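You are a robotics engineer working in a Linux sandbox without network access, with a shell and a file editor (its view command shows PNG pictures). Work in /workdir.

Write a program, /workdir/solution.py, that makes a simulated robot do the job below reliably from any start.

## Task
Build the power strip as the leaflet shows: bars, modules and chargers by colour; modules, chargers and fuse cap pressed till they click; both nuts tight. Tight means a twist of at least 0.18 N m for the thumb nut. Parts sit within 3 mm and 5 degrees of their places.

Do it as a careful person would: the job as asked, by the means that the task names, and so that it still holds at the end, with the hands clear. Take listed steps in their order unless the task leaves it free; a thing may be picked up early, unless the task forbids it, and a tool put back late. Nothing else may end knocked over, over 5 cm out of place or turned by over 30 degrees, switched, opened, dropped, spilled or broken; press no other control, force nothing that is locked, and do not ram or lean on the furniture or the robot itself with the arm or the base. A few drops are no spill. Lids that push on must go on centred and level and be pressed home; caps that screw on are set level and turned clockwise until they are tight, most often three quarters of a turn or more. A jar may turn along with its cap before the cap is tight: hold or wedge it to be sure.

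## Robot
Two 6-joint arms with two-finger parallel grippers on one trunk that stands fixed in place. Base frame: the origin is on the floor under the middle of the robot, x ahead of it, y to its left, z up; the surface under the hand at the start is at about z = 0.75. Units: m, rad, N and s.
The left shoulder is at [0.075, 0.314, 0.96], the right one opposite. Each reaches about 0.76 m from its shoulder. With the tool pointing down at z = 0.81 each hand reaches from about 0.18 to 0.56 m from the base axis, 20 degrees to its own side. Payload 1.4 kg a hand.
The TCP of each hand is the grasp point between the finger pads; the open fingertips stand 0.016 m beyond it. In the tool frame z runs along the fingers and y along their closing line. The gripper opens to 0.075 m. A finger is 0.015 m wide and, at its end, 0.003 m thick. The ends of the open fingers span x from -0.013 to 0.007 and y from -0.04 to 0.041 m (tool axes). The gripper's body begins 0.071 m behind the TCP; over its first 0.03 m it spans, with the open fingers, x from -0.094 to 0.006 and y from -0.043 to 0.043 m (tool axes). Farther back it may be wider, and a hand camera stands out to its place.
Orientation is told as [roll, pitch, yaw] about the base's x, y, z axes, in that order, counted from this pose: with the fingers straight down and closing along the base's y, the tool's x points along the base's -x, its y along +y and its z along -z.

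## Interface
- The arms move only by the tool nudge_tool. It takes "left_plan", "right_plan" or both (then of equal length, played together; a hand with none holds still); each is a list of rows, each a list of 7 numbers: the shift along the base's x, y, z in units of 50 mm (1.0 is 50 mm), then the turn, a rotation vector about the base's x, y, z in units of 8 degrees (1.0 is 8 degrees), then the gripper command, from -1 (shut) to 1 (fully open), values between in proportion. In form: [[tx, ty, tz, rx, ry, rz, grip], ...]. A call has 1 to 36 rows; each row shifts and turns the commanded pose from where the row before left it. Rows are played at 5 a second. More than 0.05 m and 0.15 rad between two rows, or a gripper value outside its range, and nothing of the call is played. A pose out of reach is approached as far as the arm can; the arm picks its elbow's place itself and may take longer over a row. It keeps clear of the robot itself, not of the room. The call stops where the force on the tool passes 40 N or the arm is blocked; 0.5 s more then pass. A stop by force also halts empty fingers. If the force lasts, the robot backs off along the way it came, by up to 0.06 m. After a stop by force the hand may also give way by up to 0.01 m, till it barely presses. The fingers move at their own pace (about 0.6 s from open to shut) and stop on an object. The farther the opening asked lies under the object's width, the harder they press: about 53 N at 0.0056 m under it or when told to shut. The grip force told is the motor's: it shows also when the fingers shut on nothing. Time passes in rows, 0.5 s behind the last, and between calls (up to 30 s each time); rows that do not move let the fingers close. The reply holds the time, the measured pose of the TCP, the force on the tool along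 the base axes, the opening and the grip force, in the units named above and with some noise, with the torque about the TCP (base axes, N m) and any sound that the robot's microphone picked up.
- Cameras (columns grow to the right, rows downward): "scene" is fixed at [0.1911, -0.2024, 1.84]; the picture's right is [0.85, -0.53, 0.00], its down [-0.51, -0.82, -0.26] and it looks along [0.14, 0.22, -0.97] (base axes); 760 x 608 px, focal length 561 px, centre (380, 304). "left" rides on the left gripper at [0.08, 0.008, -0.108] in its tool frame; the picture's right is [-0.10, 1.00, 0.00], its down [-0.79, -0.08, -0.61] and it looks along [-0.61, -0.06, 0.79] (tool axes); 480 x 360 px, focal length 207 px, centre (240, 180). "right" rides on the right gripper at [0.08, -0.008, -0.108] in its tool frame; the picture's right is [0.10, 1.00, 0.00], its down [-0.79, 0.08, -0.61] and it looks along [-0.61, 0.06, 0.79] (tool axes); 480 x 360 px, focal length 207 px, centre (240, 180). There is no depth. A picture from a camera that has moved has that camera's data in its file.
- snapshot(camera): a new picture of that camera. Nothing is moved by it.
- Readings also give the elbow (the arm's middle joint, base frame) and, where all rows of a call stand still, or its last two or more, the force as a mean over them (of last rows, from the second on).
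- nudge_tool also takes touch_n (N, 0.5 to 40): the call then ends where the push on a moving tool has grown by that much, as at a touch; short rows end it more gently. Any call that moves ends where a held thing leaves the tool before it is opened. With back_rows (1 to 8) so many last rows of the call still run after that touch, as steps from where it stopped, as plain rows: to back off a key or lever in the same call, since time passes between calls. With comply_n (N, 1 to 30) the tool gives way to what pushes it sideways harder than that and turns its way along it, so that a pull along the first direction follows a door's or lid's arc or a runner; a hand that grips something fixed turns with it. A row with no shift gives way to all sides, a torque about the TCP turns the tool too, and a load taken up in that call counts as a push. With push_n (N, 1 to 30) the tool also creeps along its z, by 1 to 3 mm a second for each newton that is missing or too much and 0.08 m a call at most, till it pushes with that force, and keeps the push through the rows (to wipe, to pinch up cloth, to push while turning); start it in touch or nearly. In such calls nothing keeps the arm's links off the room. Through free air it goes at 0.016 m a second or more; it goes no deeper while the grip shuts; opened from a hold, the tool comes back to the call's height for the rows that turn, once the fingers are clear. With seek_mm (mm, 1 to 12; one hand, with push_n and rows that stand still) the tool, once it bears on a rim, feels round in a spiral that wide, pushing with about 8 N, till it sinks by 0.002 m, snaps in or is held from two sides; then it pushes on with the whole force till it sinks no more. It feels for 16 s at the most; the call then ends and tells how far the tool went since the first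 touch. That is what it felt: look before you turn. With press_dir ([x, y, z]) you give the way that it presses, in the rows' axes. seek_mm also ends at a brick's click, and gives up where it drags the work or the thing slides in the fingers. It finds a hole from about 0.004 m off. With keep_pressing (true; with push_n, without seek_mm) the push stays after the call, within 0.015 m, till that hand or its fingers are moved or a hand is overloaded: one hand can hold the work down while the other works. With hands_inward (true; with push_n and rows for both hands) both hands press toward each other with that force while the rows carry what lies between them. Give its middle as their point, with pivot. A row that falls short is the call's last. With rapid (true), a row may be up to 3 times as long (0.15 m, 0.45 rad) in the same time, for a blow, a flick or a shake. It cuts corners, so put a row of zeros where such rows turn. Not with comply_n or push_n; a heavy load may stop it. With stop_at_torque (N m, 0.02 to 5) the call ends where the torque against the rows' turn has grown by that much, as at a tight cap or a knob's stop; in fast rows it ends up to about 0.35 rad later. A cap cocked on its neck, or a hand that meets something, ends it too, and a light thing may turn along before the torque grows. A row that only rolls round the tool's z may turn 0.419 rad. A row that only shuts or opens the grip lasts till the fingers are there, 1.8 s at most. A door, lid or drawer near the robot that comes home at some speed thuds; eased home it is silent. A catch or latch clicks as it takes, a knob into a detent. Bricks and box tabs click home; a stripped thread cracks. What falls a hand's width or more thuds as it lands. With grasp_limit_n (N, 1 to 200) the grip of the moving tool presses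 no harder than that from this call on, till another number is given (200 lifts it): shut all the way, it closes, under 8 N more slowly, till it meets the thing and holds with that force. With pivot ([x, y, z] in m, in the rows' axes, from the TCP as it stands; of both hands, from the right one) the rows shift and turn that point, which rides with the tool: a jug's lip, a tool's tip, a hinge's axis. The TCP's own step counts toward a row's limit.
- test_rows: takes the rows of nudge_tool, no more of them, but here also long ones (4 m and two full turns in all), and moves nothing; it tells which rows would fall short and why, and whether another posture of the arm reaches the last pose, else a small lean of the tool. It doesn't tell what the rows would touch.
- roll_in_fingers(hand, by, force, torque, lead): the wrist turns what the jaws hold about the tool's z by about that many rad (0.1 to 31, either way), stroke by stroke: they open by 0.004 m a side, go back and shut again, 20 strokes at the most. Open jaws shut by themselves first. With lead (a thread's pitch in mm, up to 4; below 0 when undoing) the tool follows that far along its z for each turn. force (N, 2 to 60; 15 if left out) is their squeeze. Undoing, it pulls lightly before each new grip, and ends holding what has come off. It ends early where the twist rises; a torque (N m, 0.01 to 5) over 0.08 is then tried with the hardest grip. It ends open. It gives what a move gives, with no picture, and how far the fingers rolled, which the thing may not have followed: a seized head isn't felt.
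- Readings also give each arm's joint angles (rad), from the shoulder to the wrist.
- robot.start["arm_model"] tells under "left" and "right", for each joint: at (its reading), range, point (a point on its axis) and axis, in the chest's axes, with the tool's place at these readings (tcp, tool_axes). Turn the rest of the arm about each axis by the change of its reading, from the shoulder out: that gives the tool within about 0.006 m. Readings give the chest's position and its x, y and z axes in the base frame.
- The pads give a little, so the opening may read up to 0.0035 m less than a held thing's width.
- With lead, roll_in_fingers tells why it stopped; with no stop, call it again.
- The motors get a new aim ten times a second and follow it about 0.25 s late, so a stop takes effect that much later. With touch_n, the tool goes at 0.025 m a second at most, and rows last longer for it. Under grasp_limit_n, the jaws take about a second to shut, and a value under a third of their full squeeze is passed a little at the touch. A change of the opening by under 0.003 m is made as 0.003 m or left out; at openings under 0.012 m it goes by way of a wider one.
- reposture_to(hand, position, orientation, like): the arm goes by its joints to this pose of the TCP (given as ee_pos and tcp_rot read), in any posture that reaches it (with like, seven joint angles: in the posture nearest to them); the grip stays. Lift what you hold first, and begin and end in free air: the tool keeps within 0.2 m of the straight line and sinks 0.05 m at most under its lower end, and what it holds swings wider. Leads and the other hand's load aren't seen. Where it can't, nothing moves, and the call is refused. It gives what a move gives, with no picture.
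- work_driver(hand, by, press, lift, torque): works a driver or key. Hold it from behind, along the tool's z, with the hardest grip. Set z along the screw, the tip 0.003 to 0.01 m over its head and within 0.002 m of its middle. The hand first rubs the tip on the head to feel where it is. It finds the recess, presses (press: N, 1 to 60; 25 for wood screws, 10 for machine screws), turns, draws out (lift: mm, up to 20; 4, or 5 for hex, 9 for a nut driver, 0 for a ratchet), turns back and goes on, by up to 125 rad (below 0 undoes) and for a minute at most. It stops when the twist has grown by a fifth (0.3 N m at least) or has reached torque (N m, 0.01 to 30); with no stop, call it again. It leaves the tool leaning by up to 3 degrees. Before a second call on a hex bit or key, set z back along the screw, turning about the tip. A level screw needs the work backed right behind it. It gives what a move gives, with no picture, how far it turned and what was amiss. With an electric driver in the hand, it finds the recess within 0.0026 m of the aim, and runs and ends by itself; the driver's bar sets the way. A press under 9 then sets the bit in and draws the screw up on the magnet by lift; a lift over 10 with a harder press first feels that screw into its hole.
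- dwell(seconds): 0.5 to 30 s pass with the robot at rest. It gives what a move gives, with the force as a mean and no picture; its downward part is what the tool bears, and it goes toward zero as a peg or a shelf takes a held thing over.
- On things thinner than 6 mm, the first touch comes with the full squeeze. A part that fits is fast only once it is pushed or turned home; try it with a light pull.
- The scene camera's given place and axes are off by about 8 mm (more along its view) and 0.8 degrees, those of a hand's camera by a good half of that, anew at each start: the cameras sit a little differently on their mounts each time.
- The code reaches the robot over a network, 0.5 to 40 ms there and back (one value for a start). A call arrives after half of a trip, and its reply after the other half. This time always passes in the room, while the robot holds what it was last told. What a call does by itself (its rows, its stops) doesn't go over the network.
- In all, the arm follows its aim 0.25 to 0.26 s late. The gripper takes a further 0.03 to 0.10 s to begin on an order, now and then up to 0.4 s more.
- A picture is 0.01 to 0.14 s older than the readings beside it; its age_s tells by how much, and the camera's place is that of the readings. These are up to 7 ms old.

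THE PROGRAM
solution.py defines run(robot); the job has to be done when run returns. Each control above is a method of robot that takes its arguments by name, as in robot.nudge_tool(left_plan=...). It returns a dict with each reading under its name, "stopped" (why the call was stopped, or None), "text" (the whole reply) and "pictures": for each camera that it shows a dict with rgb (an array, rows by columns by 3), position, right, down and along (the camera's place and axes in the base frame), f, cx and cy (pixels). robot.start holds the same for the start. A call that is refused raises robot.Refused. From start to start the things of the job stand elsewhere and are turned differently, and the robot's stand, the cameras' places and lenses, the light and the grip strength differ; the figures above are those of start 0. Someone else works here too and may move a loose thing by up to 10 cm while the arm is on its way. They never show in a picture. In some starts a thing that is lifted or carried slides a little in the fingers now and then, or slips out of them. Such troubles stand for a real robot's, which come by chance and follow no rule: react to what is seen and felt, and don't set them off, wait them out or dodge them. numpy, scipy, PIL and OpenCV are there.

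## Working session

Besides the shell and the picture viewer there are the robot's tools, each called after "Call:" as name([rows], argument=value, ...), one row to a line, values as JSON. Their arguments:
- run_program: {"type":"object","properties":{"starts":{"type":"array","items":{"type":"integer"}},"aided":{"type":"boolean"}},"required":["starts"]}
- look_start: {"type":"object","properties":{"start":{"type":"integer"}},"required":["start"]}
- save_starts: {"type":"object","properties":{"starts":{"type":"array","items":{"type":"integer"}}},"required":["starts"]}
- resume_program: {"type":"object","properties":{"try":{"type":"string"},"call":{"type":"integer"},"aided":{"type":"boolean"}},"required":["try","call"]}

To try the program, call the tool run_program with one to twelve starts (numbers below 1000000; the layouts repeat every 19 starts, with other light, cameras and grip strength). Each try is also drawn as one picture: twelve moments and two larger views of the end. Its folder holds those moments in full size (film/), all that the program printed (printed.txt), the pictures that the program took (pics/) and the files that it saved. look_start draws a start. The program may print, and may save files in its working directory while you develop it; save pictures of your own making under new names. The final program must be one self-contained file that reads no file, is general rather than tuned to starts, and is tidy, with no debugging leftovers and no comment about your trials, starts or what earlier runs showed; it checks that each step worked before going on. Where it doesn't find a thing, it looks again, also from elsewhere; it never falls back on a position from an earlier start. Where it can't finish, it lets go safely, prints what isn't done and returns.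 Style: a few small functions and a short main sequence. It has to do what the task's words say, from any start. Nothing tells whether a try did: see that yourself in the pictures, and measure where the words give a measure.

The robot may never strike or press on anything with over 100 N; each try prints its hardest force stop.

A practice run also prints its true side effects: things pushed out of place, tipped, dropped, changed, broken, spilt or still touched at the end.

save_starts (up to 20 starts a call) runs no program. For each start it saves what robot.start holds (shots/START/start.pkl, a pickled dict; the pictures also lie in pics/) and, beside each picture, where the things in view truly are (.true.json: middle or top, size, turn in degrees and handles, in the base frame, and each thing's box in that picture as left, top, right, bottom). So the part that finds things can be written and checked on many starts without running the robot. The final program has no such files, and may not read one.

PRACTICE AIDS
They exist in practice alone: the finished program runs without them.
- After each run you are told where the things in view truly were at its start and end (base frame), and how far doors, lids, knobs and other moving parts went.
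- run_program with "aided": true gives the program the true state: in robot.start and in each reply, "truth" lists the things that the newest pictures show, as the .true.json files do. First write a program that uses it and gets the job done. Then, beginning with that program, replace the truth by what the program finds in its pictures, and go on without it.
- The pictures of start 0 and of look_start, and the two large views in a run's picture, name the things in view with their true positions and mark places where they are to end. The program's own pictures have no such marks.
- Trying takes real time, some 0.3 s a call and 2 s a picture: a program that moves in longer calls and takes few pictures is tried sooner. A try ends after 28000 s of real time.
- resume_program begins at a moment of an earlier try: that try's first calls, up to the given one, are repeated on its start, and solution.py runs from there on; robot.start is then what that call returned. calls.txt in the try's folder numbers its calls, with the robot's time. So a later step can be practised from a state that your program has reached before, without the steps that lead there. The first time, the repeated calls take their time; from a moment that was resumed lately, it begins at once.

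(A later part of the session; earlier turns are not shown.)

```bash
cd /workdir && ls src exp && wc -l src/*.py && df -h . | tail -1
```

```text
exp:
base.py
e1.py
e10.py
e11.py
e12.py
e13.py
e14.py
e15.py
e16.py
e17.py
e2.py
e20.py
e21.py
e3.py
e4.py
e5.py
e6.py
e7.py
e8.py
e9.py
m_bars.py
m_chest.py
m_drop.py
m_drop2.py
m_flat.py
m_flat2.py
m_green.py
m_one.py

src:
a_geo.py
b_shape.py
c_parts.py
d_view.py
dbg.py
e_arm.py
f_world.py
g_motion.py
h_find.py
i_plan.py
j_survey.py
k_skills.py
y_job.py
z_final.py
z_main.py
   106 src/a_geo.py
    71 src/b_shape.py
   106 src/c_parts.py
   185 src/d_view.py
    72 src/dbg.py
   147 src/e_arm.py
   164 src/f_world.py
   108 src/g_motion.py
   245 src/h_find.py
   201 src/i_plan.py
   110 src/j_survey.py
   551 src/k_skills.py
    63 src/y_job.py
     9 src/z_final.py
    11 src/z_main.py
  2149 total
/dev/vda        252G   42G   40G  51% /
```

```bash
cd /workdir && cat src/k_skills.py
```

```text
# ---------------------------------------------------------------- picking up and setting down

def backed(hand, height):
    """A tool pose drawn up along the fingers' faces."""
    return moved(hand, unit(Z - hand[2, 1] * hand[:3, 1]) * height)


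def park(rig, arm):
    if not arm.held and size(gap(arm.where(), lookout(arm, *PARKED))[:3]) > 0.04:
        rig.follow(arm, route(rig.world, arm, lookout(arm, *PARKED)))


def travel(rig, arm, T):
    park(rig, rig.other(arm))
    rig.follow(arm, route(rig.world, arm, T), rest=2)


def distance(part, point):
    inside = apply(inv(part.where()), point)
    return size(inside - np.clip(inside, part.shape.low, part.shape.high))


def slips(part, eye=None):
    """How a part may have moved since it was last seen: it slides down and swings between the fingers, or is nudged on the table.

    Left out is what this eye could not tell: a hand sees its own bar edge on, the other one sees small parts
    from too far, and a shaded bar shows no ends."""
    if not isinstance(part.parent, Arm):
        return [] if part.parent else [np.diag(doubt((4, 4, 0), (0, 0, 1.5 if part.long else 6)) ** 2)]
    slide = np.r_[part.parent.where()[2, :3] * [4 * MM, 0, 4 * MM], 0, 0, 0]
    swing = carried(PAD, part.local)[:, 4] * 6 * DEG
    if eye and (part.kind == "bar" if eye is part.parent else not part.long):
        return []
    if part.shape is SHADED_BAR:
        return [np.diag(doubt(0.2, 0.2) ** 2) + np.outer(swing, swing) / 4]
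    return [np.diag(doubt((2 if part.long else 0.8, 0.3, 1.5), 0.5) ** 2) + np.outer(slide, slide) + np.outer(swing, swing)]


def look(rig, arm, *wanted):
    """Measures the wanted things and those near a hand in a new picture. Gives those that are where they should be.

    The fuse is too slim to be told from the fingers that hold it."""
    view, world = rig.view(arm), rig.world
    near = [p for p in world.parts if p.kind != "leaflet" and not (p.kind == "fuse" and p is arm.held)
            and (p in wanted or distance(p, arm.where()[:3, 3]) < 0.08)]
    for part in near:
        if part.shape is SHADED_BAR and part.parent is rig.other(arm):
            world.loosen(part, slips(part)[0] / 16)
    seen = [p for p in sorted(near, key=lambda p: p is not arm.held) if (world.see(arm, view, p, slips(p, arm)) or 0) >= p.proof]
    return seen + [part.parent for part in seen]


def screened(arm):
    """Tells whether the robot's chest is in the way of a hand's camera."""
    return overhang(apply(arm.where(), SIGHT_LINE)) > 0.012


def sunk(world, part):
    """A part's pose, lowered onto whatever lies under it."""
    return raised(part.where(), -max(Relief(world, [part]).room(part.where()[None], part.shape.points, 0)[0], 0))


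def view_from(rig, arm, T):
    arm.opening = OPEN
    travel(rig, arm, T)
    return rig.view(arm)


def examine(rig, part, record=0.6):
    """Looks at a dropped part from near by and from three sides. Tells whether it is there."""
    world, place, views = rig.world, apply(part.where(), part.shape.middle), []
    for side in (-80, 0, 80):
        posts = np.array([hand_pose(place + Z * height, side + yaw, pitch) @ shifted(z=-30)
                          for height in (0.03, 0.06) for yaw in (-25, 0, 25) for pitch in (-15, 5, 25, 45)])
        costs = hand_costs(rig.arms, Relief(world), raised(posts, -0.01), 0.06) + 50 * posts[:, 2, 3]
        if np.isfinite(costs.min()):
            views.append(view_from(rig, rig.arms[costs.min(1).argmin()], posts[costs.min(0).argmin()]))
    part.inspected, record = True, record - 0.15 * (part.kind == "fuse")
    with world.looking_back():
        return not views or settle_on(world, views, part, with_tumbles(world, views, part, [(part.where(), doubt(2, 3))]), record)


def find_again(rig, part):
    """Looks for a part around where it was last, then from ever more places. After many failures it may have been knocked over."""
    last, views = sunk(rig.world, part), []
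    posts = [(arm, lookout(arm, *place)) for arm in rig.arms for place in other_lookouts()]
    posts.sort(key=lambda post: size(post[1][:3, 3] - last[:3, 3]))
    part.shape, part.inspected = SHAPES[part.name], False
    part.dropped = (part.dropped or len(part.failed) > 2) and last[0, 3] > 0 and not part.long
    for group, reach, record in ((posts[:4], 0.16, 0.6), (posts[4:8], 0.3, 0.55), (posts[8:], 0.3 if part.dropped else 2, 0.4)):
        views += [view_from(rig, *post) for post in sorted(group, key=lambda post: post[0].side)]
        if identify(rig, views, part, size(GRID - last[:2, 3]) < reach, [(last, doubt(mm, mm)) for mm in (2, 5, 10)]):
            if part.parent or not part.dropped or examine(rig, part, record):
                return
    part.parent, part.local = None, last
    raise Trouble("it was not found")


def inspect(rig, arm, part):
    """Makes sure, from near by, that a part on its side does not lie the other way round."""
    part.inspected, before = True, part.where()
    if before[2, 2] < 0.5 and not part.long:
        guesses = [(T, lying_doubt(part, 4, 4)) for T in lookalikes(part, before)]
        views, known = [rig.view(arm)], rig.world.saved()
        if settle_on(rig.world, views, part, guesses) and size(gap(part.where(), before)[3:]) > 1:
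            raise Trouble("it lies another way round")
        rig.world.restore(known)


def check_markings(rig, arm, module):
    """Makes sure that a module does not stand a quarter turn from how it was thought to."""
    view, T = rig.view(arm), inv(arm.where() @ arm.mount) @ module.where()
    if markings(view, module.shape, T @ turned(Z, 90)) > markings(view, module.shape, T) + 0.1:
        module.local = module.local @ turned(Z, 90)
        raise Trouble("it stands another way round")


def gape(world, part, hand, width):
    """How far the fingers can open around a part."""
    relief = Relief(world, [part])
    fitting = [extra for extra, margin in GAPES if relief.room(hand[None], fingers_at(width + extra), margin)[0] > 0]
    return min(width + max(fitting, default=GAPES[-1][0] + MM), OPEN)


def let_go(rig, arm, part):
    arm.held = None
    rig.ease(arm)
    rig.grip(arm, gape(rig.world, part, arm.where(), arm.width + MM))
    rig.line(arm, backed(arm.where(), 0.045))


def approach(rig, arm, part, grasp, width):
    """Brings the open fingers around a part, looking at it on the way. By a flat bar the nearer finger keeps close to its edge."""
    tips = apply(part.where() @ grasp, fingers_at(width + 0.025))[:, 2].min()
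    clear = apply(part.where(), part.shape.corners)[:, 2].max() - tips + 6 * MM
    arm.opening = min(width + 0.025, OPEN)
    above = backed(part.where() @ grasp, clear + 0.02)
    travel(rig, arm, moved(above, X * overhang(apply(above, SIGHT_LINE))))
    if not part.inspected:
        inspect(rig, arm, part)
    for _ in range(2):
        if part not in look(rig, arm, part) and not screened(arm):
            rig.world.forget(part)
            raise Trouble("it is not where it was")
        if part.kind == "module" and not part.fallen():
            check_markings(rig, arm, part)
        arm.opening = gape(rig.world, part, part.where() @ grasp, width)
        hand = moved(part.where() @ grasp, X * (arm.opening / 2 - 12 * MM) * (width == BAR_HEIGHT))
        rig.reach(arm, backed(hand, clear), 1.5 * MM)
    rig.reach(arm, hand, (2.5 if part.kind == "bar" else 1.2) * MM)
    if clear < 11 * MM:
        rig.line(arm, hand, press=3, learn=0)
        if width == BAR_HEIGHT and arm.where()[0, 3] > hand[0, 3] + 2 * MM:
            raise Trouble("a finger has come down on it")


def holds(arm):
    return arm.held and arm.width > max(arm.held_width - 5 * MM, 0.8 * MM)


def lift(rig, arm):
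    """Draws the held part up, ever harder if it sticks."""
    top = raised(arm.where(), 0.03)
    for pull in (0, 3, 6, 10, 15, 21):
        rig.line(arm, top, 0.006, press=-pull, learn=0)
        if arm.where()[2, 3] > top[2, 3] - 0.014:
            break
    else:
        raise Trouble("it is stuck")
    if pull:
        rig.follow(arm, [arm.q], learn=0)


def pick(rig, arm, part, taken, held, width):
    world, giver, tips = rig.world, part.parent, not np.allclose(taken, held)
    part.taken, leans = part.where() @ taken, size(gap(taken, held)[3:]) > 14 * DEG
    approach(rig, arm, part, taken @ shifted(z=-6 * leans), width)
    if leans:
        rig.line(arm, part.where() @ taken, press=2, learn=0)
    look(rig, arm); told(part)  #D
    part.homes += [part.where()] * (giver not in rig.arms)
    for squeeze in (6,) if tips else (15, 200) if part.long and width != BAR_HEIGHT else (200,):
        rig.grip(arm, 0, squeeze)
    if not max(width - 4 * MM, MM) < arm.width < width + (6 if tips else 1.8 if part.kind == "bar" else 4) * MM:
        part.stuck += width == BAR_HEIGHT and bool(part.failed)
        raise Trouble("the fingers did not close on it")
    world.attach(part, arm, doubt((0.5, 4, 0.5), (40 if tips else 3, 1, 5)))
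    world.expect(part, inv(held), doubt((50, 0.5, 50), (1, 50, 1)))
    arm.held, arm.held_width, part.shape = part, width, SHAPES[part.name]
    if giver in rig.arms:
        let_go(rig, giver, part)
    else:
        lift(rig, arm)
    if tips:
        rig.grip(arm, 0)
    if part not in look(rig, arm, part) and not ((part.long or part.kind == "fuse" or screened(arm)) and holds(arm)):
        raise Trouble("it is not held as it should be")
    told(part); note("in hand", gap(part.local, inv(held)), arm.width)  #D


def on_free_spots(rig, part, rests):
    """Poses at which a part rests in one of these ways, where it lies or where other parts lay."""
    spots = rig.spots + [part.where()[:2, 3]] * (part.parent is None)
    stops = np.concatenate([pose([*spot, 0]) @ turned(Z, yaw) @ rests for spot in spots for yaw in range(0, 360, 15)])
    return list(stops[Relief(rig.world, [part]).room(stops, part.shape.points[::3], 4) > -MM])


def free_stops(rig, part):
    """Poses at which a part can be left for a while; for the plate, farther out on its stand."""
    tipped = part.parent is None and part.tipped()
    if part.kind == "plate" and part.parent is None and part.where()[0, 3] < CHEST_HIGH[0] + 0.07:
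        return [moved(part.where(), X * out) for out in (0.02, 0.026, 0.032)]
    if part.long or part.kind == "fuse" and not tipped:
        return []
    return on_free_spots(rig, part, [lying(part.shape, pose(axes=part.where()[:3, :3])) if tipped else usual_rests(part)[-1]])


def set_down(rig, arm, T):
    part = arm.held
    travel(rig, arm, raised(T, 0.02) @ inv(part.local))
    look(rig, arm)
    with suppress(Trouble):
        rig.reach(arm, raised(T, 5 * MM) @ inv(part.local), 1.5 * MM)
    rig.line(arm, T @ inv(part.local), 0.004, press=1.5, learn=0)
    part.shape = SHAPES[part.name]
    rig.world.put(part, None, T, lying_doubt(part, 3, 4))
    let_go(rig, arm, part)


def shove(rig, arm, part, grasp):
    """Pushes a flat bar a little away from the robot, clear of any low thing on which the nearer finger would stand."""
    approach(rig, arm, part, grasp, BAR_HEIGHT)
    start = arm.where()
    outward = start[:3, 1] * np.sign(start[0, 1]) * [1, 1, 0]
    for way in np.arange(12, 50, 4) * MM:
        rig.follow(arm, [arm.joints_for(moved(start, outward * way))], press=1.5, learn=0)
        pushed = max(gap(arm.where(), start)[:3] @ outward - (arm.width - BAR_HEIGHT) / 2, 0)
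        if pushed > 6 * MM:
            break
    rig.world.put(part, None, moved(part.where(), outward * pushed * 0.8), lying_doubt(part, 4, 4))
    rig.follow(arm, [arm.q], press=1.5, learn=0)


def offer(rig, part):
    """Lifts a bar that lies flat by its edges and holds it up tilted, so that the other hand can take it by its faces."""
    T = part.where()
    side = 1 if T[1, 3] > 0 else -1
    lying_ahead = turned(Z, 90 * np.sign(T[1, 0]) - heading(T[:3, 0])) @ pose(axes=T[:3, :3])
    meeting = pose([0.35, -0.06 * side, 0.87]) @ turned(Z, -50 * side) @ turned(Y, -45) @ lying_ahead
    arm, grasp, _ = cheapest_way(rig.world, part, Grasps(part, [45 * side * np.sign(T[1, 0])]), [meeting], [])
    if not part.homes and T[0, 3] < 0.57:
        shove(rig, arm, part, grasp[0])
    pick(rig, arm, part, *grasp)
    travel(rig, arm, meeting @ inv(part.local))
    return Grasps(part, [-10 * side * np.sign(T[1, 0])])


LEANS = np.array([hand_pose(Z * 0, 0, pitch) for pitch in range(-40, 56, 5)])


def put_away(rig, arm):
    """Sets the held part down where it came from or on a free spot: upright, or else so that it can be taken to be turned on."""
    part, stands, relief = arm.held, arm.held.kind in FALLEN_HOLDS, Relief(rig.world, [arm.held])
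    tilted = on_free_spots(rig, part, [lying(part.shape, lean @ part.local) for lean in LEANS]) if stands else []
    homes = [home for other in rig.kit if other is part or other.fitted and other.kind == part.kind == "bar" for home in other.homes]
    stops = np.array([*homes, *free_stops(rig, part), *tilted])
    hands, tilts = stops @ inv(part.local), stands * tilt(stops)
    costs = hand_costs([arm], relief, hands, arm.width, 0.02)[0] + 0.3 * tilts
    again = [hand_costs(rig.arms, relief, hands[tilts > 55] @ PAD @ turned(Y, pitch) @ inv(PAD), arm.width, 0.045) for pitch in (-65, 65)]
    costs[tilts > 55] += np.min(again, (0, 1)).clip(0, 15)
    set_down(rig, arm, stops[costs.argmin()] if np.isfinite(costs.min()) else sunk(rig.world, part))


def turn_up(rig, part):
    """Takes up a fallen part, turns it as near to upright as the hand can, and lets it tip the rest of the way."""
    grasps = Grasps(part)
    grasps.costs += 0.6 * tilt(LEANS[:, None] @ np.linalg.inv(grasps.held)).min(0)
    arm, grasp, _ = cheapest_way(rig.world, part, grasps, [part.where()], [])
    pick(rig, arm, part, *grasp)
    put_away(rig, arm)
    note("TURNED", part.name, tilt(part.where()))  #D
    if not examine(rig, part):
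        find_again(rig, part)


def roomiest_step(relief, part):
    """The short step over the table that frees a part best and brings it within easier reach."""
    steps, lowest = np.c_[disc(0.05), np.zeros((16, 4))], apply(part.where(), part.shape.corners)[:, 2].min()
    ends = [many_moved(raised(part.where(), TABLE - lowest), steps * share) for share in (0.5, 1)]
    crowding = sum(relief.room(end, part.shape.points, margin) < -4 * MM for end in ends for margin in (0, 4, 7, 12, 18))
    return steps[np.argmin(crowding + 300 * (ends[1][:, 0, 3] - 0.42) ** 2 + RANDOM.random(len(steps)))]


def drag(rig, part):
    """Draws a part that no hand can take aside, with the shut fingertips pressed on its top."""
    relief, above = Relief(rig.world, [part]), pose(apply(part.where(), part.shape.middle) + Z) @ DOWN
    top, step = above[:3, 3] - Z * part.shape.cast(inv(above) @ part.where(), Z[None])[0], roomiest_step(relief, part)
    hands = np.array([hand_pose(top, yaw, pitch) @ shifted(z=-16) for yaw in range(-120, 121, 15) for pitch in range(0, 56, 5)])
    costs = hand_costs(rig.arms, relief, hands, 0, 0.02)
    if np.isfinite(costs.min()):
        arm, hand = rig.arms[costs.min(1).argmin()], hands[costs.min(0).argmin()]
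        arm.opening = 0
        travel(rig, arm, raised(hand, 0.02))
        rig.reach(arm, raised(hand, 0.01), 2 * MM)
        for T in (hand, moved(hand, step)):
            rig.line(arm, T, 0.004, press=3, learn=0)
        part.parent, part.local = None, moved(part.where(), step)
        rig.line(arm, raised(arm.where(), 0.03))
        find_again(rig, part)


def lose(rig, part):
    """Notes that a part has left the hand. Right over its seat it has dropped into it; else it has to be looked for."""
    if part.seat is not None and size(offset(rig, part, part.seat)[:3] * [1, 1, 0.1]) < 4 * MM:
        _, _, depth, pushes = FITS[part.kind]
        return rig.world.put(part, rig.chassis, raised(part.seat, depth * MM * (len(pushes) > 1)), doubt((1, 1, 3), 2))
    part.dropped = True
    rig.world.attach(part, None, doubt(1, 1))
    rig.world.forget(part)


def measure_held(rig, arm):
    """Measures the held part anew; a small one that does not show has slid far down."""
    part = arm.held
    part.shape = SHAPES[part.name]
    rig.world.attach(part, arm, slips(part)[0] * part.long)
    if part not in look(rig, arm, part) and not (part.long or part.kind == "fuse"):
        rig.world.put(part, arm, inv(arm.where()) @ raised(part.where(), -0.014), slips(part)[0])
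        look(rig, arm, part)


def free_hands(rig, for_good=False):
    """Empties the hands after trouble. On its way to its seat, a part that cannot be left on the table is kept for another try."""
    for arm in rig.arms:
        part = arm.held
        if holds(arm):
            measure_held(rig, arm)
            if for_good or part.seat is None or free_stops(rig, part) or part.kind == "bar" and len(part.failed) % 3 == 0:
                put_away(rig, arm)
        elif part or arm.opening == 0:
            if part:
                lose(rig, part)
            let_go(rig, arm, part)


# ---------------------------------------------------------------- putting in place

# For each kind: its height in place, how far above that it meets a rim, and is past it (mm), and the pushes that seat it (N).
CLICK = [14, 22, 29, 34, 34]
TIGHT = 0.36
FITS = {"bar": (17, 20, 4, [5]), "deck": (28, 41, 31, [4]), "module": (33.1, 4, 3, CLICK), "block": (33, 36, 28, [4]),
        "plate": (53, 16, 3, [6]), "nut": (63, 6, 3, [2]), "fuse": (49, 16, 14.5, [14, 22, 30, 30]), "cap": (61, 12, 2.8, CLICK),
        "charger": (61.4, 16, 13, CLICK)}


def seats(part, end=0):
    """The poses on the chassis at which a part is in its place."""
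    colour = "black" if part.kind in ("fuse", "cap") else part.name.split()[0]
    x, y = (0, BARS[colour]) if part.kind == "bar" else (BAYS.get(colour, end * STUD), 0)
    yaws = range(0, 360, {"deck": 360, "nut": 15, "fuse": 15, "cap": 15}.get(part.kind, 180))
    rolls = (0, 180) if part.kind == "bar" else (0,)
    return [shifted(x, y, FITS[part.kind][0]) @ turned(Z, yaw) @ turned(X, roll) for yaw in yaws for roll in rolls]


def offset(rig, part, seat):
    return gap(inv(rig.chassis.where()) @ part.where(), seat)


def holding_at(rig, part, seat, step):
    """The tool pose that holds a part this step away from its seat."""
    return rig.chassis.where() @ moved(seat, np.array(step)) @ inv(part.local)


def post_watcher(rig, arm, part, seat):
    """Brings the free hand's camera to where it sees a part go into its seat from the side."""
    place, worker = (rig.chassis.where() @ seat)[:3, 3], apply(holding_at(rig, part, seat, Z * 0), BULK_POINTS)
    y = arm.side * max(place[1] * arm.side + (0.22 if part.long else 0.17), (worker[:, 1] * arm.side).max() + 0.125, -0.02)
    arm.opening = 0.02
    posts = np.array([hand_pose([place[0] + 0.03 - pitch * 2 * MM, y, 0.89], -10 * arm.side, pitch) for pitch in (5, 15, 25, 35)])
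    travel(rig, arm, posts[reach_costs(arm, posts).argmin()])
    return arm


def watch_strip(rig, eyes, part):
    """Measures a part over the strip, and makes sure that the strip is where it was, or finds where it has been moved."""
    before = rig.world.saved()
    for spread in (0, 10, 30, 60):
        rig.world.loosen(rig.chassis, doubt((spread, spread, 0), (0, 0, spread / 10)))
        if all(rig.chassis in look(rig, eye, part, rig.chassis) for eye in eyes[::-1]):
            return
        rig.world.restore(before)
    if not any(rig.chassis in look(rig, eye, rig.chassis) for eye in eyes):
        raise Trouble("the chassis is not where it was")


def height_over(rig, part, seat):
    """How far a part's higher end is over its seat."""
    step = offset(rig, part, seat)
    return step[2] + abs(step[4]) * 0.135 * part.long


def astray(rig, part, seat):
    """How far a part's farther end is beside its seat."""
    step = np.abs(offset(rig, part, seat))
    return step[1] + step[5] * 0.135 * part.long


def press_home(rig, arm, eyes, seat, pushes):
    """Pushes the held part down ever harder. Tells whether it snapped in or, if it is not meant to, got all the way down."""
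    rig.line(arm, holding_at(rig, arm.held, seat, Z * 0), 0.005, press=1, learn=0)
    note("  off", offset(rig, arm.held, seat))  #D
    for push in pushes:
        if rig.follow(arm, [arm.q], rest=3, press=push, learn=0) or "snap" in rig.heard:
            break
    lowest = height_over(rig, arm.held, seat)
    for ease in (3, 0.5)[push < 10:]:
        rig.follow(arm, [arm.q], press=ease, learn=0)
    rebound = max(height_over(rig, arm.held, seat) - lowest, 0) * (arm.held.kind == "bar")
    rig.world.loosen(rig.chassis, doubt((1, 1, 0), (0, 0, 0.3)))
    for eye in eyes * (pushes is not CLICK):
        look(rig, eye, arm.held, rig.chassis)
    note("PRESSED", "snap" in rig.heard, push, offset(rig, arm.held, seat))  #D
    return "snap" in rig.heard if pushes is CLICK else height_over(rig, arm.held, seat) - rebound < 4 * MM


def shake(rig, arm, start):
    """Rubs a part that is caught on the studs to and fro, in ever new directions, while it presses lightly."""
    angles = start + np.arange(7) * 154 * DEG
    rig.follow(arm, [arm.q + arm.strain(4 * np.r_[np.cos(a), np.sin(a), 0, 0, 0, 0]) for a in angles] + [arm.q], press=2, learn=0)
    rig.world.loosen(rig.chassis, doubt((1, 1, 0), (0, 0, 0.3)))


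def search_step(rig, part, misses):
    """Where to try after so many misses: along a spiral that is as wide as the part's place is uncertain."""
    slopes = rig.world.relative(part, rig.chassis)[1][:2]
    stride = np.linalg.cholesky(slopes @ rig.world.cov @ slopes.T / 6 + np.eye(2) * (0.35 * MM) ** 2)
    return stride @ [np.cos(2.4 * misses), np.sin(2.4 * misses)] * np.sqrt(max(misses - 1, 0) * (1 + len(part.failed)))


def work_in(rig, arm, eyes, seat):
    """Lowers the held part into its seat; where it lands on a rim, it is lifted and tried at a new spot."""
    part, misses, stalls, last = arm.held, 0, 0, np.inf
    _, rim, depth, pushes = FITS[part.kind]
    hosts = [p for p in rig.kit if p.kind == "module" and p.fitted and abs(p.seat[0, 3] - seat[0, 3]) < part.shape.high[0]]
    seat = moved(seat, sum([offset(rig, host, host.seat)[:3] / len(hosts) for host in hosts], Z * 0) * [1, 1, 0])
    while misses < 14:
        felt = height_over(rig, part, seat)
        for eye in eyes:
            look(rig, eye, part, rig.chassis, *hosts)
        height = height_over(rig, part, seat)
        stalls = 0 if max(felt, height) < last - MM else stalls + 1
        inside = height < depth * MM or "snap" in rig.heard
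        if inside and press_home(rig, arm, eyes, seat, pushes):
            return
        blocked = bool(inside or stalls > 1 or stalls and arm.force[2] > 1.8)
        misses, depth = misses + blocked, max(height / MM - 1, 3 * (pushes is not CLICK)) if inside else depth + 0.3 * blocked
        if blocked and part.kind == "bar" and height > 15 * MM:
            seat = moved(seat, X * np.clip(offset(rig, part, seat)[4] / DEG * 3, -1.7, 1.7) * MM)
        rise = 5 * MM if blocked else -max((4 + 3 * stalls) * MM, 0.6 * (height - rim * MM))
        aside = search_step(rig, part, misses)
        if blocked and part.kind == "plate" and height < 13 * MM and misses % 4:
            shake(rig, arm, misses)
        else:
            rig.follow(arm, arm.joints_for([holding_at(rig, part, seat, [*aside, height + rise * share]) for share in (0.5, 1)]),
                       learn=0.5 if height + rise > (rim + 2) * MM else np.array([0.4, 0.4, 0, 0, 0, 0.4]) * (not stalls))
        last = np.inf if blocked else height
        note("  off", round(height * 1e3, 1), offset(rig, part, seat), aside * 1e3, blocked, arm.force)  #D
    raise Trouble("it does not go in")


def sits(rig, eyes, part, seat):
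    """Tells whether a part that has been let go shows in its seat."""
    if part.kind == "fuse":
        rig.world.put(part, rig.chassis, seat, doubt(1, 2))
    seen = any([part in look(rig, eye, part) for eye in eyes])
    note("PLACED", part.name, seen, offset(rig, part, seat)); told(part); told(rig.chassis)  #D
    return seen and np.hypot(astray(rig, part, seat), 0.75 * offset(rig, part, seat)[2]) < (2.4 if part.kind == "bar" else 3.3) * MM


def fit(rig, arm, part, seat):
    """Puts the held part into its seat, lets go, and checks that it has stayed there."""
    inject(rig, arm, part, holding_at(rig, part, seat, Z * (FITS[part.kind][1] + 25) * MM))  #D
    travel(rig, arm, holding_at(rig, part, seat, Z * (FITS[part.kind][1] + 25) * MM))
    eyes, rig.heard = [arm, post_watcher(rig, rig.other(arm), part, seat)], ""
    keep("over " + part.name, rig)  #D
    watch_strip(rig, eyes, part)
    if part.kind == "bar":
        part.shape, part.measured_in = SHADED_BAR, None
    work_in(rig, arm, eyes, seat)
    if part.kind == "bar" and astray(rig, part, seat) > 2 * MM:
        raise Trouble("it has missed its clips")
    part.fitted = FITS[part.kind][3] is CLICK
    rig.world.attach(part, rig.chassis, doubt(1.5, 2))
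    let_go(rig, arm, part)
    if not (sits(rig, eyes, part, seat) or part.fitted):
        raise Trouble("it does not sit in its place")
    rig.world.expect(part, seat, doubt((1, 1, 1), (0.3, 0.3, 30)) if part.kind in ("nut", "fuse", "cap") else doubt((1, 0.8, 0.3), (0.3, 0.3, 1)))
    part.fitted = True


def twist_home(rig, arm):
    """Twists ever harder; tells whether what is held withstands the twist of a tight nut."""
    for twist in np.arange(0.5, 1.5, 0.1):
        rig.follow(arm, [arm.q], rest=2, press=2, twist=twist, learn=0)
        if arm.torque[2] > TIGHT:
            return True
    return False


def tighten(rig, nut):
    """Screws a nut down by quarter turns till it is tight."""
    stroke = np.array([turned(Z, -angle) for angle in np.arange(0, 106, 7.5)])
    grasps = np.array([shifted(z=8) @ turned(Z, yaw) @ turned(Y, -pitch) @ DOWN @ inv(PAD)
                       for yaw in np.arange(22.5, 360, 45) for pitch in range(-10, 41, 5)])
    costs = np.array([reach_costs(arm, nut.where() @ stroke[:, None] @ grasps, 0.01).clip(0, 99).mean(0) for arm in rig.arms])
    arm, grasp = rig.arms[costs.min(1).argmin()], grasps[costs.min(0).argmin()]
    approach(rig, arm, nut, grasp, 26.4 * MM)
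    joints, opening = arm.joints_for(nut.where() @ stroke[:13] @ grasp), arm.opening
    rig.world.put(nut, rig.chassis, raised(nut.seat, -5.5 * MM), doubt((0.5, 0.5, 2), (0.3, 0.3, 15)))
    for _ in range(50):
        rig.grip(arm, 0)
        nut.strokes += 1
        if rig.follow(arm, joints[1:], press=2, learn=0, stop_at_torque=0.15) and twist_home(rig, arm):
            rig.follow(arm, [arm.q], learn=0)
            note("TIGHT", _, arm.torque[2])  #D
            if nut.strokes < 12:
                raise Trouble("it jams on its thread")
            return let_go(rig, arm, nut)
        rig.grip(arm, opening)
        rig.follow(arm, joints[size(joints - arm.q).argmin()::-1], learn=0.3)
    nut.fitted = False
    raise Trouble("it does not get tight")


def fetch(rig, part, places):
    """Takes a part up so that it can be brought to one of its places, if need be by way of spots from where it can be taken better."""
    part.seat, part.fitted = None, False
    for _ in range(6):
        if part.fallen():
            turn_up(rig, part)
            continue
        grasps = offer(rig, part) if part.kind == "bar" and part.tipped() else Grasps(part)
        stops = free_stops(rig, part)
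        arm, grasp, index = cheapest_way(rig.world, part, grasps, [rig.chassis.where() @ seat for seat in places], stops)
        pick(rig, arm, part, *grasp)
        if index < len(places):
            return places[index]
        set_down(rig, arm, stops[index - len(places)])
    raise Trouble("it cannot be taken the right way round")
```

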